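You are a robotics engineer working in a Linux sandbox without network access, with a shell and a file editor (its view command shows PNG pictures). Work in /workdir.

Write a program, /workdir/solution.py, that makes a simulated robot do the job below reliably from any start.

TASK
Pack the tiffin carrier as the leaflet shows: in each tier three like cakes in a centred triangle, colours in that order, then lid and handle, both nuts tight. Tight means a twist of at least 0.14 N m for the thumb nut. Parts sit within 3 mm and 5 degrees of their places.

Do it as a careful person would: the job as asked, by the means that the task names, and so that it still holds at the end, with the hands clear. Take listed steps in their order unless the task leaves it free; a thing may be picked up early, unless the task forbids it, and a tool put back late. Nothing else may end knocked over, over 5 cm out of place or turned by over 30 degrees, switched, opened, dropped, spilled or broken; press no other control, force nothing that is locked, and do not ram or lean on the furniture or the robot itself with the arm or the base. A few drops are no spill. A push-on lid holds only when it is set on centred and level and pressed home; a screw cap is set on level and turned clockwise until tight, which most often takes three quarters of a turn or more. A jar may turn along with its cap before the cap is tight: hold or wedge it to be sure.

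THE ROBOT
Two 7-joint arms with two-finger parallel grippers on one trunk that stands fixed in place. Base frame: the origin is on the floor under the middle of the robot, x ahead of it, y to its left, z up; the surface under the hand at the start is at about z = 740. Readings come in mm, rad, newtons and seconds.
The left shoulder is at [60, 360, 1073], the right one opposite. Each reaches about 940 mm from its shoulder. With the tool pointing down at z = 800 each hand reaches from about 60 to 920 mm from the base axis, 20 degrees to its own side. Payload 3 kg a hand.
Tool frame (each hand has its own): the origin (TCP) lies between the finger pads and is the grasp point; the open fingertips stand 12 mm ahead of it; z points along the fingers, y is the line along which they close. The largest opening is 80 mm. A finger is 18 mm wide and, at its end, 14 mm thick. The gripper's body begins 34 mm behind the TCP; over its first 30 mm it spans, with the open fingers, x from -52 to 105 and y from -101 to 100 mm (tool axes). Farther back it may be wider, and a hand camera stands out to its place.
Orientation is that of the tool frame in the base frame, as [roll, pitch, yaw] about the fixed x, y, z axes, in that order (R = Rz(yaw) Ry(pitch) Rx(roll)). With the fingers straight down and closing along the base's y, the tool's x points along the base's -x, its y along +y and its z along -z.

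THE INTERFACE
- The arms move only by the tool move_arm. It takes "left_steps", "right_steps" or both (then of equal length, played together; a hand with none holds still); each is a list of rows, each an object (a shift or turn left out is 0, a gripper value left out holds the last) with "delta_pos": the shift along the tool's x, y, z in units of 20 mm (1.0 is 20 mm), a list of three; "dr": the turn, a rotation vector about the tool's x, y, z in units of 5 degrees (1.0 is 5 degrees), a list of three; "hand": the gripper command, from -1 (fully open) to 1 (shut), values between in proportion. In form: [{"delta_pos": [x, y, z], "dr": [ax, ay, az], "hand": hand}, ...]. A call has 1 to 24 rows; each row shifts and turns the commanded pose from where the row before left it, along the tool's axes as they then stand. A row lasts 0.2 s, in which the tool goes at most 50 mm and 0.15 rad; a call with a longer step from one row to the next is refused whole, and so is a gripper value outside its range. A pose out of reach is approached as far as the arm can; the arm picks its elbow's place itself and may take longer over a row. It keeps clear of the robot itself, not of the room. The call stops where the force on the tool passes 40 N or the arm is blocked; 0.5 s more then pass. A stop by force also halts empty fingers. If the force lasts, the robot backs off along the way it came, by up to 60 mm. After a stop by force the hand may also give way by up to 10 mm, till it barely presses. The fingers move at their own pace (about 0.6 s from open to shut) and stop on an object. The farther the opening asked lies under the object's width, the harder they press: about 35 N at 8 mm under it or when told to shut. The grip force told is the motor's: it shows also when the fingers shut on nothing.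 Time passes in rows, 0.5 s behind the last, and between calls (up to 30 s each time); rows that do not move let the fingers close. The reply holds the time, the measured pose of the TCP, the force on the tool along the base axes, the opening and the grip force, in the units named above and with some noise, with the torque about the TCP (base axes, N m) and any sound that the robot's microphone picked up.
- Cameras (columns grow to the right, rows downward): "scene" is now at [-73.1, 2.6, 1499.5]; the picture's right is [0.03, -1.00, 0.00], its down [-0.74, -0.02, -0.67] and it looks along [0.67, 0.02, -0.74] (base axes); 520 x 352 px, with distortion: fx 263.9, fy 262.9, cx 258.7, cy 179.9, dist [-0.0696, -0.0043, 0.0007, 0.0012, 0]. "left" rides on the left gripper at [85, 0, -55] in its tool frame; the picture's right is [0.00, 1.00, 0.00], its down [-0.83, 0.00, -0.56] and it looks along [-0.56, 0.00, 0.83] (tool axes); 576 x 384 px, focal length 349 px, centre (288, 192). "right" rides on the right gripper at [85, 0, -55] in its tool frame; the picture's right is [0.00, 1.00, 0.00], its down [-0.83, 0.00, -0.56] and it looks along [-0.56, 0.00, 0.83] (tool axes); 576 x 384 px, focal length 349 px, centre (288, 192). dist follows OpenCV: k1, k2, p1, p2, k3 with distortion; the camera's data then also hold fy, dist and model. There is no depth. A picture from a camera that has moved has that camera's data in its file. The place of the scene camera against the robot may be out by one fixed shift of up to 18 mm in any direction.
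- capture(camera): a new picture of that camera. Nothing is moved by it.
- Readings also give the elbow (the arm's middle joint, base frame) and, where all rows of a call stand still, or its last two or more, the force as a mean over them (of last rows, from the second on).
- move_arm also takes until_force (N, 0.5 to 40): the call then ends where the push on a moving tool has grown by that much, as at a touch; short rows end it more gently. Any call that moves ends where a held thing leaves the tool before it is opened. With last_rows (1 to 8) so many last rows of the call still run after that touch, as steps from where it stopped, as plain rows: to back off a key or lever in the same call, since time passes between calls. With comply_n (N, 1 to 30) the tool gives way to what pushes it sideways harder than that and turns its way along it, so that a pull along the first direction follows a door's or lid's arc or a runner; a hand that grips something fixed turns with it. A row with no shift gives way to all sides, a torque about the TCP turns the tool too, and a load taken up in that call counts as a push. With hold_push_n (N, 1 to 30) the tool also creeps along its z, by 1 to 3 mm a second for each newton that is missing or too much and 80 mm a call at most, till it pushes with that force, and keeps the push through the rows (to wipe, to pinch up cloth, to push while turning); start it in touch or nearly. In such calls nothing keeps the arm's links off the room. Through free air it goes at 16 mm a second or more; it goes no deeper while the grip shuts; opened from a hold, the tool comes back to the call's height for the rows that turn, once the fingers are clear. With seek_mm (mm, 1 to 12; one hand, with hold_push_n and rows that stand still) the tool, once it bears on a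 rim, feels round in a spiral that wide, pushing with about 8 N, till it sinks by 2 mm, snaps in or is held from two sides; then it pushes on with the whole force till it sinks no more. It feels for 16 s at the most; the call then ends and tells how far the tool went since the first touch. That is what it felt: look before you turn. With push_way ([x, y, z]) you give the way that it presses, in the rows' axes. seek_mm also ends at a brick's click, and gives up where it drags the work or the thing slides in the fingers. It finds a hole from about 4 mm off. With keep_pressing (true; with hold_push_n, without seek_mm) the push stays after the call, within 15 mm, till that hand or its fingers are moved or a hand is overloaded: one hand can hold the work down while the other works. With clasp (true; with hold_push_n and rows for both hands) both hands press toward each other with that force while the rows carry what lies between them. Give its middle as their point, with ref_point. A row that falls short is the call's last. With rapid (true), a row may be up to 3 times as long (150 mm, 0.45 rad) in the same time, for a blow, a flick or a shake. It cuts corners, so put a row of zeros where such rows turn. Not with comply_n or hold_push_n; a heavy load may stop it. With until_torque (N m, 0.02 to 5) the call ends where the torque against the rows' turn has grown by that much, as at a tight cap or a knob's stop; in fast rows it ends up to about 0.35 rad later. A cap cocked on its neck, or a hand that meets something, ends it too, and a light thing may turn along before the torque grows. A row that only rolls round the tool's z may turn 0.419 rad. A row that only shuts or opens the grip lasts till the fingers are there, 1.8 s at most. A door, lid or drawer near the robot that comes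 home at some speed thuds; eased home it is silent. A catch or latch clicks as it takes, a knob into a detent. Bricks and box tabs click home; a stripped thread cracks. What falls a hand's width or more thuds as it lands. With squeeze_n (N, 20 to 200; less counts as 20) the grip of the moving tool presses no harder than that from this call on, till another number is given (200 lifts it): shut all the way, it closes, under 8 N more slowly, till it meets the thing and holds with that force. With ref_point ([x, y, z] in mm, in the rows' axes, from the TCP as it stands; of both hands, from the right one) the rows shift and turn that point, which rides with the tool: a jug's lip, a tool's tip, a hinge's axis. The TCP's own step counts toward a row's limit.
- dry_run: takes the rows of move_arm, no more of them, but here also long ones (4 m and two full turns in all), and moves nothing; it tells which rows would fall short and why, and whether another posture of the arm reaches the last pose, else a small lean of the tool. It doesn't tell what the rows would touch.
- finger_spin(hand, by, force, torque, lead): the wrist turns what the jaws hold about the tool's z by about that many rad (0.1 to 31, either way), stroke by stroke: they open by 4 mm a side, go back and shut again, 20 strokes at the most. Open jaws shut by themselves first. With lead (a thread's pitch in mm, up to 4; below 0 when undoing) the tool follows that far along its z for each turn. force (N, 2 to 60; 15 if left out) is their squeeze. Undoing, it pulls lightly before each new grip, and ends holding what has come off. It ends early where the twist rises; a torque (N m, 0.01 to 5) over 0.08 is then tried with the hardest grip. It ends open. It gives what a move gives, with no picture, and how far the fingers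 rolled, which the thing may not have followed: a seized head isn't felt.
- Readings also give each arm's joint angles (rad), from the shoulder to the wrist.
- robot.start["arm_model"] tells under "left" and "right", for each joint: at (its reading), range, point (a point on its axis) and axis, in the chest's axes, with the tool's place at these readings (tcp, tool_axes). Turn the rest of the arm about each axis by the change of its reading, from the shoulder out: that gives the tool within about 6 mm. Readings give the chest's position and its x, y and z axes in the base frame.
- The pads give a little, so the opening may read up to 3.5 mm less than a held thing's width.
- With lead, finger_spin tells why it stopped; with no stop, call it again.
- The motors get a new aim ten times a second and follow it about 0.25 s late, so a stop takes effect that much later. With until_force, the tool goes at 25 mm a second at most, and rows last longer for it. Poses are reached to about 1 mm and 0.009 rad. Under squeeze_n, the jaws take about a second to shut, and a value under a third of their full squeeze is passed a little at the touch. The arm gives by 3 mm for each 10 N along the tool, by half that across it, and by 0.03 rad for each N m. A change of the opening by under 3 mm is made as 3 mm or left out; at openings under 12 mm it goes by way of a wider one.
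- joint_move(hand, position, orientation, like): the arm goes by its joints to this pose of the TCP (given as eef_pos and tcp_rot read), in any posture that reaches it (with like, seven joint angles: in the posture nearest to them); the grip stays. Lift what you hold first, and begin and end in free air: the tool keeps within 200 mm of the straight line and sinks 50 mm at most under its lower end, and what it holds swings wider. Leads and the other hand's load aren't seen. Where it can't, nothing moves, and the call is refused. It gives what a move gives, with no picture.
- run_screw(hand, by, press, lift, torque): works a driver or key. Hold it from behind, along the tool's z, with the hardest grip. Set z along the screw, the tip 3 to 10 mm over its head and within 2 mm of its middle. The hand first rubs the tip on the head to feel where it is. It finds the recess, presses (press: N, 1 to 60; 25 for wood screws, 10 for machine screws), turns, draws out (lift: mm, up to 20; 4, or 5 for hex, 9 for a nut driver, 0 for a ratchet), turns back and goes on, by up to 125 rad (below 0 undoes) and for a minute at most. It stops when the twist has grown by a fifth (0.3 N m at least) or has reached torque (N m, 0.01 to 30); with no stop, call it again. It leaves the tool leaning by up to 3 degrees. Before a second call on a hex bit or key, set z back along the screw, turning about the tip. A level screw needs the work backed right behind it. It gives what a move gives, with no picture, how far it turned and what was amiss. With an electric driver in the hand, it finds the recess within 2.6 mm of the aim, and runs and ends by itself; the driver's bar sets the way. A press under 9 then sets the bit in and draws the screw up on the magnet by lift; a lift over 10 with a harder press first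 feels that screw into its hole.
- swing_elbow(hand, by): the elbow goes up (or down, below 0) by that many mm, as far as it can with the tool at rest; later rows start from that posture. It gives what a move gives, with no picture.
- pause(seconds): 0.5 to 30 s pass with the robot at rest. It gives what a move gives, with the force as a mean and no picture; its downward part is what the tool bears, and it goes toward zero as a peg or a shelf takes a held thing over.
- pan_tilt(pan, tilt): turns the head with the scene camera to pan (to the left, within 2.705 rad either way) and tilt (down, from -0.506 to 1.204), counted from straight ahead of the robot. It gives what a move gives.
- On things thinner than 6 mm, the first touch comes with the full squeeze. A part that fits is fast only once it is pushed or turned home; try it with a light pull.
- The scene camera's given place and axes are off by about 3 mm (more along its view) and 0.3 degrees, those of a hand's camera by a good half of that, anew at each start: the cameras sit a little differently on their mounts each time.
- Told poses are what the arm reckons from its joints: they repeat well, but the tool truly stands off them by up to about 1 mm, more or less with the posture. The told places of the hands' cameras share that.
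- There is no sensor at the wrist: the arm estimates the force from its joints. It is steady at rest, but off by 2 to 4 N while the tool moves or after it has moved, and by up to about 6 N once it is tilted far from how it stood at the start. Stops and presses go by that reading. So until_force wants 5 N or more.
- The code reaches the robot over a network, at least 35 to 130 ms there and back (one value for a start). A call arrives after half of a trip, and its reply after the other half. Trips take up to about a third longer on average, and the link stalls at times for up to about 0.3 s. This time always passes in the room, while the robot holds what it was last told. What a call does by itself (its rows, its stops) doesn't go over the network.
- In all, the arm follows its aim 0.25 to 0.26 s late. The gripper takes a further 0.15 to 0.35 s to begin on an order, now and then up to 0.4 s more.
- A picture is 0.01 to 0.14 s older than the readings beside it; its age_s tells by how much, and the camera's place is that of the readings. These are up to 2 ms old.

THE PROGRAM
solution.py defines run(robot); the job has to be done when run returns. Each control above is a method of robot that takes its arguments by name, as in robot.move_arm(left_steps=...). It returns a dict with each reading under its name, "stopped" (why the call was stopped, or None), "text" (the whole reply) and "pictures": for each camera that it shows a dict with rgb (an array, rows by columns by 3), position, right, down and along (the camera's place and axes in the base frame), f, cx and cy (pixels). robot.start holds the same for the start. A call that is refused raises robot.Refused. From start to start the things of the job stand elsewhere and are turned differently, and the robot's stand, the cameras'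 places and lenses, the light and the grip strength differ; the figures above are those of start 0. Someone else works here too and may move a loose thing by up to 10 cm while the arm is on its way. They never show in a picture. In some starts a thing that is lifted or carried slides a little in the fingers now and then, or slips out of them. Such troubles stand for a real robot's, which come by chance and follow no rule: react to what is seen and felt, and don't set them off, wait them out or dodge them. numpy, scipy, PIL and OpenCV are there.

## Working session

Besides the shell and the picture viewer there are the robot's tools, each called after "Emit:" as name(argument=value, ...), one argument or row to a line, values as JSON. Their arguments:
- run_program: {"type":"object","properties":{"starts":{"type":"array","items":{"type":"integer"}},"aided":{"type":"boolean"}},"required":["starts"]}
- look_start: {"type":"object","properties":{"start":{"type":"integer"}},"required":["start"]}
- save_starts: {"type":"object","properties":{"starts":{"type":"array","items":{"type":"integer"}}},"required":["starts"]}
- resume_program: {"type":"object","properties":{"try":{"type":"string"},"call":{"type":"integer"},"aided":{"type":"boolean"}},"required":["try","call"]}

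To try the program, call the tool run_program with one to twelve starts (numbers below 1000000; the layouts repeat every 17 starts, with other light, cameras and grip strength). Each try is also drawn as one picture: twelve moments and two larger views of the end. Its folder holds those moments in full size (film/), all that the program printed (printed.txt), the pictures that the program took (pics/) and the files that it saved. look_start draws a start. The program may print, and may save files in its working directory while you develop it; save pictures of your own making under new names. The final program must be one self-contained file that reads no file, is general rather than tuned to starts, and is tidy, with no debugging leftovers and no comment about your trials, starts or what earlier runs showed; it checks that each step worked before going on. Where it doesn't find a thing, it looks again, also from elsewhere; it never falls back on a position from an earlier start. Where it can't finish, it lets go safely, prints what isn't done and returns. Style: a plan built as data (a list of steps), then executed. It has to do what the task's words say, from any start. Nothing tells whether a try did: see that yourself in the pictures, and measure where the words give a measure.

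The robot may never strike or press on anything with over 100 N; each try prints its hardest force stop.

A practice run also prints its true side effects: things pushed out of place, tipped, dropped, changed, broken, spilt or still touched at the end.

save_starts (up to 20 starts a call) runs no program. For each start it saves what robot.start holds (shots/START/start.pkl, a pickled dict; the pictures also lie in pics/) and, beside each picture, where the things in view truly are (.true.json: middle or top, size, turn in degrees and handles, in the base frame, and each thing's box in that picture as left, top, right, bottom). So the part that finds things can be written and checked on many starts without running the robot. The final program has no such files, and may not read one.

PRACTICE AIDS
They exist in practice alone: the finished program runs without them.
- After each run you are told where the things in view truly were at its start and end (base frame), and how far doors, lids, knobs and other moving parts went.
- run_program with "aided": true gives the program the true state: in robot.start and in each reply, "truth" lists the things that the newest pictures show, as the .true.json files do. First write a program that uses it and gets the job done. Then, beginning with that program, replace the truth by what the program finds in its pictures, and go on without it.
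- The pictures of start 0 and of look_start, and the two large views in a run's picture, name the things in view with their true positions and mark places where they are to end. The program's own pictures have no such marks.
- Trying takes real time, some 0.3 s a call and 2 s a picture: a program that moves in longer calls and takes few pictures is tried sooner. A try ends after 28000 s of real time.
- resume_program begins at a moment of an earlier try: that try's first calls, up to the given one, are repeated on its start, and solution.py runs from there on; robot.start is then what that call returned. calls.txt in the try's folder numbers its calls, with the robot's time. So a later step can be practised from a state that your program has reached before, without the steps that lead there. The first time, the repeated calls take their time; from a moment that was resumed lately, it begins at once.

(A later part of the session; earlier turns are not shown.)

```bash
cd /workdir && cat dev/p3_fit.py dev/p4_arm.py
```

```text
# ---------------------------------------------------------------- measuring in pictures

TABLE_COLOUR = vec(122, 88, 65)


def colour_balance(picture):
    """Gains that give the brown table, which fills much of the picture, its usual colour."""
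    pixels = cv2.blur(picture['rgb'], (4, 4))[::4, ::4].reshape(-1, 3) + 1.0
    chroma = np.log(pixels[:, ::2] / pixels[:, 1:2])
    brown = (np.abs(chroma - (0.30, -0.30)) < (0.18, 0.25)).all(1)
    if brown.sum() < 300:
        return vec(1, 1, 1)
    brown &= norm(chroma - np.median(chroma[brown], 0)) < 0.15
    return TABLE_COLOUR / np.median(pixels[brown], 0)


class View:
    """A hand camera's picture; `mount` corrects the camera's told place on the hand."""

    def __init__(self, picture, tool, gap, mount, balance):
        self.tool, self.gap = tool, gap
        self.focus, self.centre = picture['f'], vec(picture['cx'], picture['cy']) - 0.5
        told = np.eye(4)
        told[:3] = np.c_[picture['right'], picture['down'], picture['along'], picture['position']]
        self.camera = tool @ nudged(inverse(tool) @ told, mount)
        self.rgb = cv2.GaussianBlur((picture['rgb'] * balance).astype(np.float32), (0, 0), 0.7)
        self.open = self.beside_fingers()

    def beside_fingers(self):
        mask = np.ones(self.rgb.shape[:2], np.uint8)
        for centre, half, _ in finger_shape(self.gap):
            corners = centre + (half + 1.2) * np.array(list(itertools.product((-1, 1), repeat=3)))
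            pixels = self.project(carried(self.tool, corners))
            cv2.fillConvexPoly(mask, cv2.convexHull(pixels.round().astype(np.int32)), 0)
        mask[:3] = mask[-3:] = mask[:, :3] = mask[:, -3:] = 0
        return mask

    @property
    def eye(self):
        return self.camera[:3, 3]

    def steepness(self):
        """A weight for each pixel: high where it looks straight down, zero behind the fingers."""
        rows, columns = np.indices(self.open.shape)
        rays = np.dstack([columns - self.centre[0], rows - self.centre[1], np.full(rows.shape, self.focus)])
        return np.float32(self.open * np.maximum(-unit(rays) @ self.camera[2, :3], 0) ** 6)

    def chroma(self):
        rgb = self.rgb + 4
        return np.dstack([np.log(rgb[..., ::2] / rgb[..., 1:2]), rgb[..., 1]])

    def colour_mask(self, colour):
        return cv2.inRange(self.chroma, *COLOURS[colour]) > 0

    def project(self, points):
        local = (points - self.eye) @ self.camera[:3, :3]
        return local[..., :2] / np.maximum(local[..., 2:], 1.0) * self.focus + self.centre

    def sample(self, image, pixels):
        flat = pixels.reshape(-1, 2).astype(np.float32)
        grid = np.resize(flat, (len(flat) // 512 + 1, 512, 2))
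        values = cv2.remap(image, grid, None, cv2.INTER_LINEAR)
        return values.reshape(-1, *image.shape[2:])[:len(flat)].reshape(*pixels.shape[:-1], *image.shape[2:])

    def shows(self, points, screens=()):
        """Which points lie in the picture, behind neither the fingers nor the screening things."""
        pixels = self.project(points)
        shown = ((pixels > 3) & (pixels < vec(*self.open.shape[::-1]) - 4)).all(1)
        shapes = [(thing.kind.shape, thing.pose, 0.5 + 3 * thing.kind.roughness) for thing in screens]
        for shape, where, shrink in [(finger_shape(self.gap), self.tool, -0.8), *shapes]:
            local = inverse(where)
            shown[shown] = ~hidden_by(shape, carried(local, points[shown]), carried(local, self.eye), shrink)
        return shown

    def edges_of(self, thing, screens=()):
        """The thing's edge points that this view can show, in its own frame, with tangents and tints."""
        edges = thing.kind.edges(carried(inverse(thing.pose), self.eye))
        points, tangents = (np.vstack([edge[k] for edge in edges]) for k in (0, 1))
        tints = np.vstack([np.tile(edge.tint, (len(edge.points), 1)) for edge in edges])
        shown = self.shows(carried(thing.pose, points), screens)
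        return points[shown], tangents[shown], tints[shown]

    def normals(self, points, tangents):
        along = unit(self.project(points + 0.1 * tangents) - self.project(points))
        return np.stack([-along[..., 1], along[..., 0]], -1)

    def contrast(self, pixels, normals, tints, blur=0.0):
        """How much the colour steps across edges at these pixels."""
        image = cv2.GaussianBlur(self.rgb, (0, 0), blur) if blur > 0.75 else self.rgb
        across = max(0.75, 1.5 * blur) * normals
        step = self.sample(image, pixels - across) - self.sample(image, pixels + across)
        return np.where(tints.any(-1), (step * tints).sum(-1), norm(step))

    def find_edges(self, points, tangents, tints, reach, blur=0.0):
        """For each model point the best edge within `reach` pixels: place, normal and trust."""
        pixels, normals = self.project(points), self.normals(points, tangents)
        offsets = np.arange(-reach - 0.5, reach + 0.6, 0.5)
        probes = pixels + offsets[:, None, None] * normals
        aside = normals[:, ::-1] * (1, -1)
        strength = self.contrast(np.array([probes - aside, probes, probes + aside]), normals, tints, blur).mean(0)
        before, middle, after = strength[:-2], strength[1:-1], strength[2:]
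        merit = ((middle >= before) & (middle > after) & (middle > 5)) * np.sqrt(np.abs(middle))
        merit *= np.exp(-0.7 * (offsets[1:-1, None] / reach) ** 2)
        best = merit.argmax(0), np.arange(len(points))
        before, middle, after = before[best], middle[best], after[best]
        offset = offsets[1:-1][best[0]] + 0.25 * (after - before) / np.maximum(2 * middle - before - after, 1e-6)
        trust = (merit[best] > 0) * np.clip(middle / 25, 0, 1)
        return pixels + np.clip(offset, -reach, reach)[:, None] * normals, normals, trust


def span(limit, step):
    count = math.ceil(limit / step)
    return np.arange(-count, count + 1) * step


def edge_scores(thing, twists, views, screens, blur=0.0):
    """How well the thing's edges stand out in the views when it is moved by each of the twists."""
    turns = (Rotation.from_rotvec(twists[:, 3:]).as_matrix() @ thing.pose[:3, :3]).transpose(0, 2, 1)
    scores = np.zeros(len(twists))
    for view in views:
        points, tangents, tints = view.edges_of(thing, {thing, *screens})
        if len(points):
            world = points @ turns + (thing.place + twists[:, :3])[:, None]
            pixels = view.project(world)
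            contrast = view.contrast(pixels, view.normals(world, tangents @ turns), tints, blur)
            scores += (np.clip(contrast, -10, 30) * view.sample(view.open, pixels)).sum(1)
    return scores


def search(thing, views, screens=(), side=0.0, yaw=0.0, pivot=None):
    """Moves a standing thing, within these limits, to where its edges stand out best."""
    step = max(side / 10, 1.5 * min(norm(thing.place - view.eye) / view.focus for view in views))
    ranges = span(side, step), span(side, step), span(math.radians(yaw), step / thing.kind.radius)
    twists = np.array([(x, y, 0, 0, 0, turn) for x, y, turn in itertools.product(*ranges)])
    if pivot is not None:
        twists[:, :3] += Rotation.from_rotvec(twists[:, 3:]).apply(thing.place - pivot) + pivot - thing.place
    thing.pose = nudged(thing.pose, twists[edge_scores(thing, twists, views, screens).argmax()])


def search_in_hand(thing, view, play):
    """Moves a held thing to where its edges stand out best, by random trials from coarse to fine.

    `play` is how far it may have slid along the tool's three axes and turned about them.
    """
    chance, axes, lever = np.random.default_rng(0), view.tool[:3, :3], thing.place - place_of(view.tool)
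    freedom = np.r_[play[:3], np.radians(play[3:])]
    slides = chance.uniform(-1, 1, (1500, 6)) * freedom
    for blur in (6, 4, 2.5, 1.5):
        turns = slides[:, 3:] @ axes.T
        twists = np.c_[slides[:, :3] @ axes.T + Rotation.from_rotvec(turns).apply(lever) - lever, turns]
        best = np.argsort(-edge_scores(thing, twists, [view], (), blur))[:20]
        slides = np.vstack([slides[best], np.repeat(slides[best], 30, 0) + chance.normal(0, blur / 40, (600, 6)) * freedom])
    thing.pose = nudged(thing.pose, twists[best[0]])


def fit(freedom, views, screens=(), reaches=(4, 3, 2, 1.5, 1.5), view_spread=0.1, mount_spread=1e-3, drifts=()):
    """Fits things' edges to the views by robust least squares.

    `freedom` gives for each thing how far it may be off: sideways, in height, in tilt and in yaw.
    Each view may shift on its own by about view_spread, and all together on the hand by about
    mount_spread; the twist of that common shift is returned. `drifts` are first guesses of the views' shifts.
    """
    things = list(freedom)
    camera_spread = np.r_[1, 1, 1, np.radians([0.12] * 3)]
    spread = np.concatenate([np.r_[side, side, height, np.radians([tilt, tilt, yaw if thing.kind.period else 1e-3])]
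                             for thing, (side, height, tilt, yaw) in freedom.items()]
                            + [camera_spread * view_spread] * len(views) + [camera_spread * mount_spread])
    total, cameras = np.zeros(len(spread)), [view.camera for view in views]
    for view, own, drift in zip(views, total.reshape(-1, 6)[len(things):], drifts):
        view.camera, own[:3] = shifted(view.camera, drift), drift
    for round_number, reach in enumerate(reaches):
        if round_number in (0, 2):
            models = [(t, v, *view.edges_of(thing, {*things, *screens}))
                      for t, thing in enumerate(things) for v, view in enumerate(views)]
        matches = []
        for t, v, points, tangents, tints in models:
            if len(points):
                thing, view = things[t], views[v]
                world = carried(thing.pose, points)
                slack = (thing.kind.roughness + 0.1) * view.focus / np.median(norm(world - view.eye))
                found = view.find_edges(world, tangents @ thing.pose[:3, :3].T, tints, reach + 2 * slack, slack)
                matches.append((t, v, points, slack, *found))
        for _ in range(3):
            matrix, pull = np.diag(spread ** -2.0), -total / spread ** 2
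            hits, counts = np.zeros((2, len(things)))
            for t, v, points, slack, targets, normals, trust in matches:
                view, world = views[v], carried(things[t].pose, points)
                pixels = view.project(world)
                miss = ((targets - pixels) * normals).sum(1)
                slope = np.c_[normals * view.focus, -((pixels - view.centre) * normals).sum(1)]
                slope = slope / ((world - view.eye) @ view.camera[:3, 2])[:, None] @ view.camera[:3, :3].T
                lever = np.cross(world - view.eye, slope)
                rows = np.zeros((len(world), len(spread) // 6, 6))
                rows[:, t] = np.c_[slope, np.cross(world - things[t].place, slope)]
                rows[:, len(things) + v] = -np.c_[slope, lever]
                rows[:, -1] = -np.c_[slope @ view.tool[:3, :3], lever @ view.tool[:3, :3]]
                rows = rows.reshape(len(world), -1)
                weight = trust / (1 + (miss / (0.3 * reach + 2 * slack)) ** 2) ** 2 / (1 + slack ** 2)
                matrix += rows.T @ (rows * weight[:, None])
                pull += rows.T @ (weight * miss)
                hits[t] += ((np.abs(miss) < 1 + 1.5 * slack) & (trust > 0.3)).sum()
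                counts[t] += len(miss)
            step = np.linalg.solve(matrix, pull)
            total += step
            twists = step.reshape(-1, 6)
            for thing, twist, hit, count in zip(things, twists, hits, counts):
                thing.pose, thing.support, thing.seen = nudged(thing.pose, twist), hit / max(count, 1), int(hit)
            for view, twist in zip(views, twists[len(things):]):
                view.camera = nudged(view.camera, twist + (twists[-1].reshape(2, 3) @ view.tool[:3, :3].T).ravel())
    for view, camera in zip(views, cameras):
        view.fitted = view.camera  # DEV
        view.camera = camera
    return total[-6:]


class Chart:
    """Views laid over one another on a level grid, to find things by their colours."""

    CELL = 2.0

    def __init__(self, views, low, high):
        self.views, self.low = views, vec(*low[:2])
        self.size = tuple(int(cells) for cells in (vec(*high[:2]) - self.low) / self.CELL)
        self.layers = {}

    def layer(self, colour, height):
        """For each cell at that height, the share of the views that show the colour there."""
        if (colour, height) not in self.layers:
            sums = np.zeros((*self.size[::-1], 2), np.float32)
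            for view in self.views:
                plane = np.c_[self.CELL * np.eye(3)[:, :2], vec(*self.low, height) - view.eye]
                lens = np.array([[view.focus, 0, view.centre[0]], [0, view.focus, view.centre[1]], [0, 0, 1]])
                image = np.dstack([view.colour_mask(colour) * view.steepness, view.steepness])
                sums += cv2.warpPerspective(image, lens @ view.camera[:3, :3].T @ plane, self.size,
                                            flags=cv2.INTER_LINEAR | cv2.WARP_INVERSE_MAP)
            self.layers[colour, height] = sums[..., 0] / (sums[..., 1] + 1e-4)
        return self.layers[colour, height]

    def likeness(self, kind, yaw, level):
        steps = span(self.CELL * int(kind.radius / self.CELL + 12), self.CELL)
        score = 1.0
        for colour, solid, wanted in kind.patches:
            grid = np.stack([*np.meshgrid(steps, steps), np.full((len(steps),) * 2, solid.centre[2])], -1)
            kernel = np.float32(distance_to([solid], carried(pose(yaw=-yaw), grid)) <= 0)
            share = cv2.filter2D(self.layer(colour, level + solid.centre[2]), -1, kernel / kernel.sum(),
                                 borderType=cv2.BORDER_CONSTANT)
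            score = score * (share if wanted else 1 - share)
        return score

    def find(self, kind, level=TABLE):
        """Yields likely things of a kind, the likeliest first."""
        scores = np.array([self.likeness(kind, yaw, level) for yaw in kind.yaws])
        best = scores.max(0)
        while best.max() > 0.35:
            row, column = np.unravel_index(best.argmax(), best.shape)
            thing = Thing(kind, pose((*(self.low + self.CELL * vec(column, row)), level),
                                     kind.yaws[scores[:, row, column].argmax()]))
            thing.likeness = best.max()  # DEV
            yield thing
            cv2.circle(best, (int(column), int(row)), int(1.4 * kind.radius / self.CELL), 0, -1)


# ---------------------------------------------------------------- the arms

CAMERA_PLACE, CAMERA_AXIS = vec(85, 0, -55), unit(vec(-85, 0, 125))
UPPER_ARM, FOREARM, FULL_STRETCH, ELBOW_KINK = 326.6, 392.8, 713.0, math.radians(12)
LOAD_ALARM = 'held thing left'


class Trouble(Exception):
    """Something went otherwise than planned."""


def viewing_pose(target, distance, heading, lean):
    """The tool pose from which the hand's camera looks straight at the target."""
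    tool = tool_pose((0, 0, 0), heading, lean)
    return shifted(tool, target - carried(tool, CAMERA_PLACE + distance * CAMERA_AXIS))


class Arm:
    """One arm with its gripper and camera; both arms share the latest readings."""

    def __init__(self, robot, side, readings):
        self.robot, self.side, self.readings = robot, side, readings
        self.sign = 1 if side == 'left' else -1
        self.shoulder = vec(*readings['chest position']) + (60, 360 * self.sign, 0)
        self.mount, self.load, self.hold = np.zeros(6), None, None
        self.balance = colour_balance(readings['pictures'][side])

    def reading(self, name):
        return np.array(self.readings[f'{self.side}_{name}'], float)

    @property
    def pose(self):
        return pose(self.reading('eef_pos'), *np.degrees(self.reading('tcp_rot'))[::-1])

    @property
    def place(self):
        return self.reading('eef_pos')

    @property
    def gap(self):
        return float(self.reading('finger_gap'))

    @property
    def holding(self):
        """Whether the readings show something between the fingers."""
        return self.gap > 1.2 and self.reading('grip_force') > 0.6

    def bearing_to(self, place):
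        return bearing(place - self.shoulder)

    def wrist_turn(self, tool):
        """How far the wrist is turned from the middle of its range."""
        return wrap(heading_of(tool) - self.bearing_to(place_of(tool)) + 45 * self.sign)

    def wrist(self, tool, forearm=None):
        """The wrist's centre for a forearm that points this way; by default as near the shoulder as it can be."""
        flange, axes = carried(tool, (0, 0, -207)), tool[:3, :3]
        outward = bearing((flange - self.shoulder) @ axes)
        swerve = 0 if forearm is None else np.clip(wrap(bearing(forearm @ axes) - outward, 180), -35, 35)
        return flange - 88 * axes @ toward(outward + swerve)

    def forearms(self, tool):
        """The ways that the forearm may point, as the arm swings its elbow to either side of upright."""
        wrist = self.wrist(tool)
        stretch, outward = norm(wrist - self.shoulder), unit(wrist - self.shoulder)
        dip = math.acos(min(1.0, (stretch ** 2 + FOREARM ** 2 - UPPER_ARM ** 2) / (2 * stretch * FOREARM))) + ELBOW_KINK
        upward = unit(UP - outward[2] * outward)
        sideways = np.cross(outward, upward)
        return [math.cos(dip) * outward - math.sin(dip) * unit(upward + swing * sideways) for swing in (-0.8, 0, 0.8)]

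    def forearm_clearance(self, tool, cloud):
        """The least distance from the points to the forearm, whose joint stands out on the inner side."""
        least, tall = np.inf, cloud[cloud[:, 2] > self.wrist(tool)[2] - 110 - tilt_of(tool)]
        for along in self.forearms(tool) if len(tall) else ():
            inward = self.sign * unit(np.cross(tool[:3, 2], along))
            local = (tall - self.wrist(tool, along)) @ np.c_[along, inward, np.cross(along, inward)]
            least = min(least, norm(local - np.clip(local, (-FOREARM, 0, 0), (0, 100, 0))).min())
        return least - 59 - 0.08 * tilt_of(tool)

    def ease(self, tool):
        """The margin by which the pose is within reach, in mm or degrees; below zero it is not."""
        stretch = norm(self.wrist(tool) - self.shoulder)
        return min(FULL_STRETCH - stretch, stretch - 230 - 4 * tilt_of(tool), 152 - abs(self.wrist_turn(tool)))

    def within_reach(self, tool, margin=4.0):
        """The pose, drawn back toward the shoulder if the arm would be stretched there."""
        excess = norm(self.wrist(tool) - self.shoulder) + margin - FULL_STRETCH
        return shifted(tool, -1.2 * max(0, excess) * toward(self.bearing_to(place_of(tool))))

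    def path(self, start, end, stride):
        """Poses from start to end in a straight line, the wrist turning the way that its range allows."""
        turn = self.wrist_turn(end) - self.wrist_turn(start)
        turn += self.bearing_to(place_of(end)) - self.bearing_to(place_of(start))
        swing = vec(*(place_of(end) - place_of(start)), 0, 0, math.radians(turn))
        tip = twist_between(nudged(start, swing), end)
        angle = math.degrees(norm(swing[3:]) + norm(tip[3:]))
        count = math.ceil(max(norm(swing[:3]) / stride, angle / min(7.5, 1.0 + stride / 4), 1e-3))
        return [nudged(nudged(start, share * swing), share * tip) for share in np.arange(1, count + 1) / count]

    def rows(self, target, stride):
        """The rows that lead to the target, and a row of rest."""
        poses = [self.pose, *self.path(self.pose, target, stride)]
        steps = [twist_between(np.eye(4), inverse(here) @ there) for here, there in zip(poses, poses[1:])]
        return [{'delta_pos': (s[:3] / 20).tolist(), 'dr': (np.degrees(s[3:]) / 5).tolist()} for s in steps] + [{}]

    def call(self, control, **arguments):
        try:
            reply = getattr(self.robot, control)(**arguments)
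        except self.robot.Refused as refusal:
            raise Trouble(f'{control} was refused: {refusal}') from refusal
        self.readings.update(reply)
        if self.load:
            self.load.pose = self.pose @ self.hold
        return reply

    def play(self, rows, **options):
        """Plays the rows; returns why they were cut short, or None."""
        size = math.ceil(len(rows) / math.ceil(len(rows) / 24))
        for first in range(0, len(rows), size):
            reply = self.call('move_arm', **{f'{self.side}_steps': rows[first:first + size]}, **options)
            reason = reply['stopped'] or next((key for key in reply if 'out of reach' in key or 'leant on' in key), None)
            if reason:
                return reason
        return None

    def move(self, target, stride=40.0):
        for _ in range(4):
            reason = self.play(self.rows(target, stride))
            if not (reason and LOAD_ALARM in reason and self.holding):
                break
        if reason or norm(self.place - place_of(target)) > 6:
            raise Trouble(f'the {self.side} arm stopped short: {reason}')

    def settle(self, target, within=0.5):
        """Trims the pose until it is as near the target as the motors' steps allow."""
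        for _ in range(5):
            error = twist_between(self.pose, target)
            if norm(error[:2]) < within and abs(error[2]) < 1 and math.degrees(norm(error[3:])) < 0.75 * within:
                return
            self.move(target, stride=8)

    def press(self, target, force, stride=3.0):
        """Goes slowly toward the target; returns whether a touch ended the move."""
        return bool(self.play(self.rows(target, stride), until_force=force))

    def set_gap(self, gap):
        reason = self.play([{'hand': float(np.clip(1 - gap / 40, -1, 1))}, {}])
        if reason and LOAD_ALARM not in reason:
            raise Trouble(f'the {self.side} fingers stopped: {reason}')
        if reason:
            self.await_fingers(gap)

    def await_fingers(self, gap):
        """Waits until the fingers rest, at that opening or on something."""
        for _ in range(10):
            before = self.gap
            self.call('pause', seconds=0.6)
            if abs(self.gap - before) < 0.4 and -1.5 < self.gap - gap < (np.inf if self.holding else 1.5):
                return

    def pinch(self, gap):
        """Closes on something soft in small steps, hardly harder than it takes to hold it."""
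        for tighter in (0, 0.5):
            if tighter:
                self.set_gap(gap + 7)
            self.set_gap(gap + 2.4)
            self.set_gap(gap - tighter)
            self.await_fingers(gap - tighter)
            if self.reading('grip_force') > 0.9:
                return

    def take_up(self, thing):
        """Notes how the thing now sits in the hand."""
        self.load, self.hold = thing, inverse(self.pose) @ thing.pose

    def look(self):
        picture = self.robot.capture(camera=self.side)['pictures'][self.side]
        return View(picture, self.pose, self.gap, self.mount, self.balance)
```

```bash
cd /workdir && cat dev/p5_room.py
```

```text
# ---------------------------------------------------------------- knowing the room

# How far a thing may be off in a fit: sideways, in height, in tilt and in yaw.
STANDING = (5, 0.5, 0.1, 5)
SURVEY = {'left': (450, 170), 'right': (-360, -80)}


def refine(thing, views, screens):
    """Fits a thing that is known to within a few mm; returns whether the views bear it out."""
    views = [view for view in views if view.shows(thing.skin[::20]).mean() > 0.3]
    views = sorted(views, key=lambda view: norm(view.eye - thing.place))[:3]
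    if not views:
        return False
    search(thing, views[:1], screens, side=6)
    turned_any_way = thing.kind.period and len(thing.kind.yaws) == 1
    trials = [Thing(thing.kind, thing.pose @ pose(yaw=turn)) for turn in ((0, 60, 120) if turned_any_way else (0,))]
    for trial in trials:
        if thing.kind.period:
            search(trial, views, screens, yaw=32 if turned_any_way else 4)
            search(trial, views[:1], screens, side=2, yaw=4)
        fit({trial: STANDING}, views, screens, view_spread=1.0 if len(views) > 1 else 0.1)
    best = max(trials, key=lambda trial: trial.support)
    thing.pose, thing.support, thing.seen = best.pose, best.support, best.seen
    return thing.confirmed


class Room:
    """The things on the table as last seen, and the moves and looks that keep clear of them."""

    def __init__(self, robot):
        readings = dict(robot.start)
        self.arms = [Arm(robot, side, readings) for side in ('left', 'right')]
        self.things, self.packed, self.table_top = [], [], None

    def one(self, kind):
        for thing in self.things:
            if thing.kind is kind:
                return thing
        raise Trouble(f'the {kind.name} has not been found')

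    def loose(self, kind):
        return [thing for thing in self.things if thing.kind is kind and thing not in self.packed]

    def packed_of(self, kind):
        return [thing for thing in self.packed if thing.kind is kind]

    def others(self, *ignored):
        return [thing for thing in self.things if thing not in ignored]

    def cloud(self, *ignored):
        return np.vstack([thing.skin for thing in self.others(*ignored)] + [np.empty((0, 3))])

    def inside_table(self, place):
        """How far the place lies from the table's edge."""
        return cv2.pointPolygonTest(self.table_top, (float(place[0]), float(place[1])), True)

    def off_tray(self, place):
        """How far the place lies outside the tray's edge."""
        trays = [thing for thing in self.things if thing.kind is TRAY]
        column = [box(*((-half, half) for half in TRAY.shape[0].half[:2]), (-1000, 1000))]
        return min((distance_to(column, carried(inverse(tray.pose), place)) for tray in trays), default=np.inf)

    def on_tray_edge(self, thing):
        """Whether a cake may stand askew, partly on the tray and partly on the table."""
        return thing.kind in CAKES and -4 < self.off_tray(thing.place) < 22 and thing.place[2] < TABLE + 12

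    def ground(self, thing):
        """Sets the height of a cake or a loose part to that of what it stands on."""
        if thing in self.packed and thing.kind not in CAKES:
            return
        level = TABLE + TRAY_TOP * np.clip((22 - self.off_tray(thing.place)) / 26, 0, 1) * (thing.kind in (*CAKES, NUT))
        for tier in self.packed:
            if tier.kind in TIERS and thing.kind in CAKES and level_distance(tier.place, thing.place) < 60:
                level = tier.place[2] + TIER_FLOOR
        thing.pose[2, 3] = level

    @staticmethod
    def clearance(arm, tool, gap, cloud, enough=25.0):
        """The least distance from the hand and forearm to the points, counted up to `enough`."""
        near = carried(inverse(tool), cloud[norm(cloud - place_of(tool)) < 280])
        beside = np.abs(near[:, :2]) - enough
        by_fingers = (beside < (11, gap / 2 + 27)).all(1) & (near[:, 2] < 12 + enough)
        by_body = (beside < 110).all(1) & (near[:, 2] < enough - 34)
        least = distance_to(hand_shape(gap), near[by_fingers | by_body]).min(initial=enough)
        least = min(least, carried(tool, HAND_CORNERS)[:, 2].min() - TABLE - 2)
        return min(least, arm.forearm_clearance(tool, cloud))

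    def travel(self, arm, target):
        """Up, across and down to the target, no higher than it takes to clear everything."""
        cloud = self.cloud(arm.load)

        def free(tool):
            if arm.load:
                near = carried(inverse(tool @ arm.hold), cloud)
                near = near[norm(near) < arm.load.kind.radius + 60]
                if distance_to(arm.load.kind.shape, near).min(initial=np.inf) < 12:
                    return False
            return self.clearance(arm, tool, arm.gap, cloud) > 15

        lowest = min(arm.place[2], target[2, 3])
        if level_distance(arm.place, place_of(target)) > 40:
            hanging = arm.place[2] - arm.load.skin[:, 2].min() if arm.load else 12
            lowest = max(lowest, TABLE + TIER_RIM + 10 + hanging)
        for height in np.arange(lowest, max(lowest, 1080) + 1, 15):
            start, end = (arm.within_reach(raised(tool, max(0, height - tool[2, 3]))) for tool in (arm.pose, target))
            if all(free(tool) for tool in [end, start, *arm.path(start, end, 25)]):
                break
        corners = [start, end, target]
        way = arm.path(start, end, 25)
        if min(arm.ease(tool) for tool in way) < min(3, arm.ease(start), arm.ease(end)):
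            corners[1:1] = [arm.within_reach(tool, 25) for tool in way[len(way) // 4::len(way) // 4 + 1]]
        for corner in corners:
            if norm(twist_between(arm.pose, corner) * (1, 1, 1, 100, 100, 100)) > 2.5:
                arm.move(corner, stride=25 if arm.load else 40)

    def park(self, arm):
        rest = tool_pose((450, 520 * arm.sign, 1110))
        if norm(arm.place - place_of(rest)) > 20:
            self.travel(arm, rest)

    def make_way_for(self, arm):
        self.park(next(other for other in self.arms if other is not arm))

    def nearest_arm(self, place):
        return min(self.arms, key=lambda arm: norm(place - arm.shoulder))

    def look_at(self, arm, target, distance, aside=0.0, lean=-10.0):
        """A view of the target from about that distance and direction, counted from the arm's own side."""
        cloud = self.cloud(arm.load)
        changes = itertools.product((0, 40, 80, 140), span(90, 15), span(40, 8))
        for farther, turn, tip in sorted(changes, key=lambda c: 0.4 * c[0] + 0.5 * abs(c[1]) + abs(c[2])):
            tool = viewing_pose(target, distance + farther, arm.bearing_to(target) + aside + turn, lean + tip)
            if abs(lean + tip) < 36 and arm.ease(tool) > 18 and tool[2, 3] > TABLE + 70:
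                if self.clearance(arm, tool, 80, cloud) > 20:
                    self.make_way_for(arm)
                    self.travel(arm, tool)
                    if arm.gap < 70 and not arm.load:
                        arm.set_gap(80)
                    return arm.look()
        raise Trouble(f'the {arm.side} hand has no place to look from')

    def recognise(self, kind, chart, known, level=TABLE):
        """Yields the things of a kind that the chart shows apart from the known ones."""
        for thing in itertools.islice(chart.find(kind, level), STOCK[kind] + 3):
            if not kind.edges:
                yield thing
                continue
            behind_leaflet = thing.place[0] > max((other.place[0] + 60 for other in known if other.kind is LEAFLET), default=np.inf)
            taken = any(other.distance(thing.place + 8 * UP) < 4 for other in known if other.kind is not TRAY)
            if not behind_leaflet and not taken and self.inside_table(thing.place) > -20:
                if level == TABLE:
                    self.ground(thing)
                if refine(thing, chart.views, known):
                    yield thing

    def survey(self, shift=(0, 0, 0)):
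        """Looks over the whole table and notes all the things that are not packed yet."""
        views = []
        for arm in self.arms:
            self.make_way_for(arm)
            arm.set_gap(80)
            outer, inner = SURVEY[arm.side]
            for x, y, lean in ((470, outer, -18), (700, outer, -8), (680, inner, -8), (470, inner, -18)):
                self.travel(arm, tool_pose(vec(x, y, 1105) + shift, 0, lean))
                views.append(arm.look())
        self.read_survey(views)

    def read_survey(self, views):
        chart = Chart(views, (260, -800), (1200, 840))
        bare = cv2.erode(np.uint8(chart.layer('table', TABLE) > 0.5), np.ones((5, 5)))
        contour = max(cv2.findContours(bare, cv2.RETR_EXTERNAL, cv2.CHAIN_APPROX_SIMPLE)[0], key=cv2.contourArea)
        self.table_top = np.float32(chart.low + chart.CELL * cv2.convexHull(contour))
        self.things = list(self.packed)
        for kind, count in STOCK.items():
            wanted = count - len(self.packed_of(kind))
            for thing in itertools.islice(self.recognise(kind, chart, self.things), wanted):
                self.things.append(thing)

    def missing(self):
        return [kind.name for kind, count in STOCK.items() if sum(thing.kind is kind for thing in self.things) < count]

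    def locate(self, arm, thing):
        """Finds a loose thing anew, near where it was last seen; returns the view that shows it."""
        close = 190 + 1.2 * thing.kind.radius
        level = thing.place[2] if thing in self.packed else TABLE
        for distance, aside, lean in ((close, 30, -26), (380, 0, -10), (380, -70, -10)):
            view = self.look_at(arm, thing.place + 10 * UP, distance, aside * arm.sign, lean)
            chart = Chart([view], thing.place - 230, thing.place + 230)
            found = list(self.recognise(thing.kind, chart, self.others(thing), level))
            if found:
                thing.pose = min(found, key=lambda other: norm(other.place - thing.place)).pose
                return view
        raise Trouble(f'the {thing.kind.name} is not where it was')
```

```bash
cd /workdir && cat dev/p6_hands.py
```

```text
# ---------------------------------------------------------------- taking and setting down

# A grip's openings: to come down with, to ask for, the least and most to expect, and to let go with.
# Its grasps are tool poses in the thing's own frame: fine ones to pack it, rough ones only to fetch it.
# Its play is how far the thing may slide and turn in the fingers, along and about the tool's axes.
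Grip = namedtuple('Grip', 'opened shut held released fine rough play')
Stance = namedtuple('Stance', 'cost tool')
Transfer = namedtuple('Transfer', 'cost arm tool gap goal')
Clearing = namedtuple('Clearing', 'cost move blockers')
FAR_LEANS = (14, 24, -14, -24, -35, -46)
EASY_REACH, ROD_REACH, NUT_GRIP = 740.0, 770.0, 15.5
FULL_CARRIER = skin_of([drum(65, (0, 145)), *(drum(6, (0, ROD_TOP), (x, 0)) for x in HOLES)], 10)


def from_above(height, leans, heading=0.0):
    return [tool_pose((height + min(2.5, 0.1 * abs(lean))) * UP - 0.1 * lean * toward(heading), heading, lean) for lean in leans]


def by_the_wall(radius, height, angles, leans):
    return [tool_pose(radius * toward(side * angle) + (height + 0.1 * abs(lean)) * UP, side * (angle + 90), lean)
            for angle in angles for side in (-1, 1) for lean in leans]


def cake_grip(height):
    return Grip(52, 32.8, (30, 37), 41, from_above(height, (0, 7, -7)), from_above(height - 1.5, FAR_LEANS), (0, 0, 9, 0, 0, 0))


GRIPS = {
    FRAME: Grip(24, 0, (1.2, 7), 24, by_the_wall(63, 21, (45, 70, 90, 110, 135), [0]), [], None),
    **dict.fromkeys(TIERS, Grip(26, 0, (1.2, 7), 16, by_the_wall(62.5, 37, [63], [0]),
                                by_the_wall(62.5, 37, (45, 81, 99, 135), (0, 14, -14)), (6, 1, 8, 0, 12, 5))),
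    LID: Grip(56, 0, (29, 38), 52, from_above(28.5, [0]), from_above(28.5, FAR_LEANS), (6, 0.5, 8, 0, 12, 0)),
    HANDLE: Grip(80, 0, (69, 77), 80, from_above(27, (0, 14, -14), 90), from_above(27, FAR_LEANS, 90), (6, 0.5, 14, 0, 15, 0)),
    NUT: Grip(44, 0, (21, 29), 33, from_above(NUT_GRIP, [0]), from_above(NUT_GRIP, FAR_LEANS), (6, 0.5, 6, 0, 12, 0)),
    ANG_KU: cake_grip(19), PANDAN: cake_grip(22), APAM: cake_grip(22),
}


def cheapest(choices):
    return min(choices, key=lambda choice: choice.cost, default=None)


class Hands(Room):
    """Chooses arms and grasps, takes things and stands them on the table."""

    def __init__(self, robot):
        super().__init__(robot)
        self.chance, self.restlessness = np.random.default_rng(1), 0.0

    @staticmethod
    def reachable(arm, kind, where, grasp):
        """Yields the tool poses for a grasp, over the turns that leave a thing at `where` looking the same."""
        for turn in range(0, 360, kind.period or 10):
            tool = where @ pose(yaw=turn) @ grasp
            ease = min(arm.ease(tool), arm.ease(raised(tool, 60)))
            if ease > 5:
                across = max(0, -arm.sign * tool[1, 3])
                yield Stance(abs(arm.wrist_turn(tool)) / 30 + max(0, 30 - ease) / 2 + tilt_of(tool) / 4 + across / 50, tool)

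    def approaches(self, thing):
        """All the arms and tool poses that could grip the thing if nothing stood around it."""
        grasps = GRIPS[thing.kind].fine + GRIPS[thing.kind].rough
        return [(arm, stance.tool) for grasp in grasps for arm in self.arms
                for stance in self.reachable(arm, thing.kind, thing.pose, grasp)]

    def movable(self):
        return [thing for thing in self.others(*self.packed) if thing.kind in GRIPS and thing.kind is not FRAME]

    def within_grasp(self, thing):
        """A test of whether a hand could get at the thing past given points, loose things apart."""
        gap, fixed = GRIPS[thing.kind].opened, self.cloud(self.one(FRAME), *self.movable())
        approaches = [(arm, tool) for arm, tool in self.approaches(thing) if self.clearance(arm, tool, gap, fixed) > 3]

        def test(points):
            for approach in approaches:
                if self.clearance(*approach, gap, points) > 6:
                    approaches.sort(key=lambda other: other is not approach)
                    return True
            return False
        return test

    def stance(self, arm, kind, where, grasp, gap, cloud):
        """The best tool pose for a grasp that keeps clear of the points, or None."""
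        choices = [Stance(cost + self.chance.uniform(0, self.restlessness), tool)
                   for cost, tool in self.reachable(arm, kind, where, grasp)]
        cloud = np.vstack([cloud, carried(where, kind.skin[kind.skin[:, 2] > TIER_RIM + 10])])
        cloud = cloud[(level_distance(cloud, place_of(where)) < 300) | (cloud[:, 2] > TABLE + 30)]
        clear = []
        for cost, tool in sorted(choices, key=lambda choice: choice.cost):
            if not clear or cost < cheapest(clear).cost:
                room = self.clearance(arm, tool, gap, cloud, enough=12)
                if room > 1.0:
                    clear.append(Stance(cost + 2 * (12 - room), tool))
        return cheapest(clear)

    def picks(self, thing, where, grasps):
        """Yields the ways to grip a thing that stands at `where`, with the fingers less wide if need be."""
        grip, cloud = GRIPS[thing.kind], self.cloud(thing)
        for arm, grasp in itertools.product(self.arms, grasps):
            for penalty, gap in ((0, grip.opened), (30, grip.released)):
                pick = self.stance(arm, thing.kind, where, grasp, gap, cloud)
                if pick:
                    yield Transfer(pick.cost + penalty, arm, pick.tool, gap, None)
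                    break

    def transfer(self, thing, where, goals, grasps, avoid=()):
        """The best way from `where` to the first of the goals that the thing can be taken to, or None."""
        picks = sorted(self.picks(thing, where, grasps), key=lambda pick: pick.cost)
        picks = [pick for arm in self.arms for pick in [pick for pick in picks if pick.arm is arm][:8]]
        cloud = np.vstack([self.cloud(thing), *avoid])
        for goal in goals if picks else ():
            ways = []
            for pick in picks:
                grasp = inverse(where) @ pick.tool
                put = self.stance(pick.arm, thing.kind, goal, grasp, GRIPS[thing.kind].released, cloud)
                if put:
                    ways.append(pick._replace(cost=pick.cost + put.cost, goal=put.tool @ inverse(grasp)))
            if ways:
                return cheapest(ways)
        return None

    def free_spots(self, thing, arms, avoid=()):
        """Yields poses on the bare table within reach of these arms, roomy and near ones first."""
        grid = np.array([(x, y, TABLE) for x in range(360, 860, 20) for y in range(-600, 601, 20)])
        reach = np.max([level_distance(grid, arm.shoulder) for arm in arms], 0)
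        taken = cKDTree(np.vstack([self.cloud(thing), *avoid])[:, :2])
        inside = np.array([self.inside_table(spot) for spot in grid]) - thing.kind.radius
        strain = np.maximum(0, 220 - level_distance(grid, self.one(FRAME).place)) + np.maximum(0, reach - EASY_REACH + 40)
        foot, spots = np.unique((thing.kind.skin * (1, 1, 0) / 12).round() * 12, axis=0), []
        for turn in (0, 45, 90, 135) if thing.kind.period else (0,):
            yaw = yaw_of(thing.pose) + turn
            covered = grid[:, None] + carried(pose(yaw=yaw), foot)
            room = np.minimum(taken.query(covered[..., :2], distance_upper_bound=70)[0].min(1), inside)
            cost = level_distance(grid, thing.place) + 3 * strain - 6 * np.minimum(room, 70)
            spots += [(cost[k], grid[k], yaw) for k in np.flatnonzero((room > 16) & (reach < EASY_REACH + 60))]
        tried = []
        for _, place, yaw in sorted(spots, key=lambda spot: spot[0]):
            if all(norm(place - other) > 35 or yaw != turned for other, turned in tried):
                tried.append((place, yaw))
                yield pose(place, yaw)

    def hover(self, way, thing, earlier_view):
        """Measures the thing once more from just above it; returns whether it is still there."""
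        arm, screens = way.arm, self.others(thing)
        self.travel(arm, raised(way.tool, 50))
        arm.set_gap(way.gap)
        view, found = arm.look(), Thing(thing.kind, thing.pose)
        search(found, [view], screens, side=5)
        fit({found: STANDING}, [view], screens)
        LOG('under', arm, thing, found)  # DEV
        if not found.confirmed:
            return False
        if norm(found.place - thing.place) < 3:
            fit({found: STANDING}, [view, earlier_view], screens, view_spread=0.3)
        thing.pose = found.pose
        self.ground(thing)
        return True

    def take(self, thing, plan):
        """Finds the thing and grips it by the way that plan() gives; returns that way, or None if there is none."""
        way = plan()
        for looked_before in range(5):
            arm, known = way.arm if way else self.nearest_arm(thing.place), thing.place
            view = self.locate(arm, thing)
            if looked_before and norm(thing.place - known) < 6:
                way = way._replace(tool=shifted(way.tool, thing.place - known))
            else:
                way = plan()
            if not way:
                return None
            grasp = inverse(thing.pose) @ way.tool
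            if way.arm is arm and self.hover(way, thing, view):
                self.close_on(arm, thing, thing.pose @ grasp)
                LOG('taken', arm, thing, way.cost)  # DEV
                return way
        raise Trouble(f'the {thing.kind.name} is not under the hand')

    def close_on(self, arm, thing, tool):
        arm.settle(raised(tool, 28), within=1.0)
        if arm.press(tool, 8):
            raise Trouble(f'the fingers met something above the {thing.kind.name}')
        arm.settle(tool, within=0.8)
        (arm.pinch if thing.kind in CAKES else arm.set_gap)(GRIPS[thing.kind].shut)
        arm.take_up(thing)
        if thing.kind in CAKES:
            arm.hold[1, 3] = 0
        self.check_grip(arm)

    @staticmethod
    def check_grip(arm):
        least, most = GRIPS[arm.load.kind].held
        if not (arm.holding and least < arm.gap < most):
            raise Trouble(f'the {arm.load.kind.name} is not in the hand')

    def lift(self, arm):
        arm.move(raised(arm.pose, 25), stride=10)
        self.check_grip(arm)

    def lower(self, arm, goal):
        """Lowers the load until it rests at the goal; cakes are too soft to be set down by touch."""
        tool = goal @ inverse(arm.hold)
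        if arm.load.kind in CAKES:
            arm.settle(raised(tool, 6))
            arm.settle(tool)
            return
        if not arm.press(raised(tool, 8), 10, stride=5):
            arm.settle(raised(tool, 8))
            arm.press(raised(tool, -8), 6, stride=1.5)

    @staticmethod
    def let_go(arm):
        released, arm.load = GRIPS[arm.load.kind].released, None
        arm.set_gap(released)
        arm.move(raised(arm.pose, 45), stride=12)

    def clear_way(self, thing):
        """If other loose things keep the hands from the thing, sets the fewest of them aside."""
        gap, near = GRIPS[thing.kind].opened, [other for other in self.movable() if other is not thing]
        fixed, best = self.cloud(thing, *near), Clearing(np.inf, None, [])
        for arm, tool in self.approaches(thing):
            room = functools.partial(self.clearance, arm, tool, gap)
            if best.cost and room(fixed) > 3:
                blockers = [other for other in near if room(other.skin) < 3]
                best = cheapest([best, Clearing(sum(other.kind.radius for other in blockers), room, blockers)])
        for other in best.blockers:
            self.set_aside(other, suits=lambda spot: best.move(carried(spot, other.kind.skin)) > 10)

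    def set_aside(self, thing, avoid=(), suits=np.any):
        """Stands the thing on a free spot of the table that suits the purpose."""
        grasps = GRIPS[thing.kind].fine + GRIPS[thing.kind].rough

        def plan():
            pickers = {pick.arm for pick in self.picks(thing, thing.pose, grasps)}
            teams = [[arm] for arm in self.arms if arm in pickers] + [self.arms]
            spots = (itertools.islice(filter(suits, self.free_spots(thing, arms, avoid)), 40) for arms in teams)
            return self.transfer(thing, thing.pose, itertools.chain.from_iterable(spots), grasps, avoid)

        way = self.take(thing, plan)
        if not way:
            raise Trouble(f'there is no way to fetch the {thing.kind.name}')
        self.lift(way.arm)
        self.stand(way.arm, way.goal)

    def stand(self, arm, goal):
        self.travel(arm, raised(goal @ inverse(arm.hold), 25))
        self.check_grip(arm)
        self.lower(arm, goal)
        self.let_go(arm)

    def free_hand(self, arm):
        """Stands whatever the hand still carries on the table, and takes the hand out of the way."""
        load = arm.load
        if load and arm.holding and load.place[2] > TABLE + TRAY_TOP + 2:
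            arm.move(raised(arm.pose, 15), stride=5)
            spots = (self.stance(arm, load.kind, spot, inverse(arm.hold), GRIPS[load.kind].released, self.cloud(load))
                     for spot in self.free_spots(load, [arm]))
            spot = next(filter(None, spots), None)
            if spot:
                self.stand(arm, spot.tool @ arm.hold)
        arm.load = None
        if arm.holding:
            arm.set_gap(arm.gap + 9)
        self.park(arm)

    def withdraw(self):
        for arm in sorted(self.arms, key=lambda arm: arm.place[2]):
            self.free_hand(arm)

    def calibrate(self, arm):
        """Finds how the camera truly sits on the hand, by viewing the frame from several sides."""
        frame = self.one(FRAME)
        views = [self.look_at(arm, frame.place + 60 * UP, 270, aside * arm.sign, lean)
                 for aside, lean in ((80, -12), (0, 15), (0, -25), (-90, -12), (-175, -12))]
        sightings = [Thing(FRAME, frame.pose) for _ in views]
        for sighting, view in zip(sightings, views):
            search(sighting, [view], self.others(frame), side=10, yaw=2)
            fit({sighting: STANDING}, [view], self.others(frame))
        correction = fit({frame: STANDING}, views, self.others(frame), view_spread=0.3, mount_spread=2,
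                         drifts=[frame.place - sighting.place for sighting in sightings])
        if frame.support < 0.75:
            raise Trouble('the views of the frame do not agree')
        arm.mount = arm.mount + correction

    def frame_strain(self, shift):
        """What it costs to work with the frame shifted so: the way there, and stretching for it."""
        centre, *rods = carried(self.one(FRAME).pose, [(x, 0, 0) for x in (0, *HOLES)]) + shift
        near, far = sorted(level_distance(centre, arm.shoulder) for arm in self.arms)
        rod = max(min(level_distance(rod, arm.shoulder) for arm in self.arms) for rod in rods)
        way = norm(shift) + 40 * shift.any()
        return way + 4 * max(0, far - EASY_REACH) + 15 * max(0, rod - ROD_REACH, near - EASY_REACH)

    def frame_track(self, shift):
        """Points on the table that the frame would pass over."""
        outline = carried(self.one(FRAME).pose, np.vstack([circle(65, 0, 40), *(circle(14, 0, 8, (x, 0)) for x in HOLES)]))
        return np.vstack([outline + share * shift for share in np.linspace(0, 1, int(norm(shift) / 10) + 1)])

    def plan_drag(self, tests, drawback):
        """The best shift of the frame and the things in its way; drawback(shift, those things) adds to the cost."""
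        frame, best = self.one(FRAME), Clearing(np.inf, vec(0, 0, 0), [])
        feet = {thing: cKDTree(thing.skin[:, :2]) for thing in self.others(frame)}
        apart = {thing: foot.query(self.frame_track(best.move)[:, :2])[0].min() for thing, foot in feet.items()}
        yielding = {thing for thing, test in tests.items() if test(frame.skin)}
        shifts = [vec(x, y, 0) for x in range(-300, 46, 15) for y in range(-240, 241, 15)]
        for shift in sorted(shifts, key=self.frame_strain):
            if self.frame_strain(shift) >= best.cost:
                break
            track = self.frame_track(shift)[:, :2]
            blockers = [thing for thing, foot in feet.items() if foot.query(track, distance_upper_bound=40)[0].min()
                        < min(apart[thing] - 1, 35 if thing in yielding else 14)]
            cost = self.frame_strain(shift) + 80 * len(blockers)
            if cost < best.cost and set(blockers) <= yielding and self.inside_table(frame.place + shift) > 100:
                best = cheapest([best, Clearing(cost + drawback(shift, blockers), shift, blockers)])
        return best

    def frame_space(self, shift):
        """Points that are to be kept free: the frame's track, and room to work at its end."""
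        return [self.frame_track(shift), self.one(FRAME).place + shift + circle(150, 0, 60)]

    def drag_frame(self, drag):
        frame = self.one(FRAME)
        if not drag.move.any():
            return
        goal = shifted(frame.pose, drag.move)
        for thing in drag.blockers:
            self.set_aside(thing, self.frame_space(drag.move))
        way = self.take(frame, lambda: self.transfer(frame, frame.pose, [goal], GRIPS[FRAME].fine))
        if not way or level_distance(frame.place + drag.move, place_of(goal)) > 10:
            raise Trouble('the frame cannot be slid as planned')
        gripped = way.arm.pose
        for shift in (3 * UP, 3 * UP + drag.move, drag.move):
            way.arm.move(shifted(gripped, shift), stride=8)
        self.let_go(way.arm)
        self.locate(way.arm, frame)

    def make_room(self):
        """Slides the frame to where the hands can work on it, fetching first what the carrier would hem in."""
        frame = self.one(FRAME)

        def hemmed_in(shift, moved):
            carrier = carried(frame.pose, FULL_CARRIER) + shift
            return [thing for thing, test in tests.items() if thing not in moved and not test(carrier) and test(carrier[:0])]

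        for rounds_left in range(6, -1, -1):
            tests = {thing: self.within_grasp(thing) for thing in self.movable()}
            drag = self.plan_drag(tests, lambda *way: 250 * len(hemmed_in(*way)))
            thing = next(iter(hemmed_in(drag.move, drag.blockers)), None)
            if not thing or not rounds_left:
                break
            space = self.frame_space(drag.move)
            self.drag_frame(self.plan_drag(tests, lambda shift, _: 0 if tests[thing](frame.skin + shift) else np.inf))
            self.clear_way(thing)
            self.set_aside(thing, space)
        self.drag_frame(drag)
```

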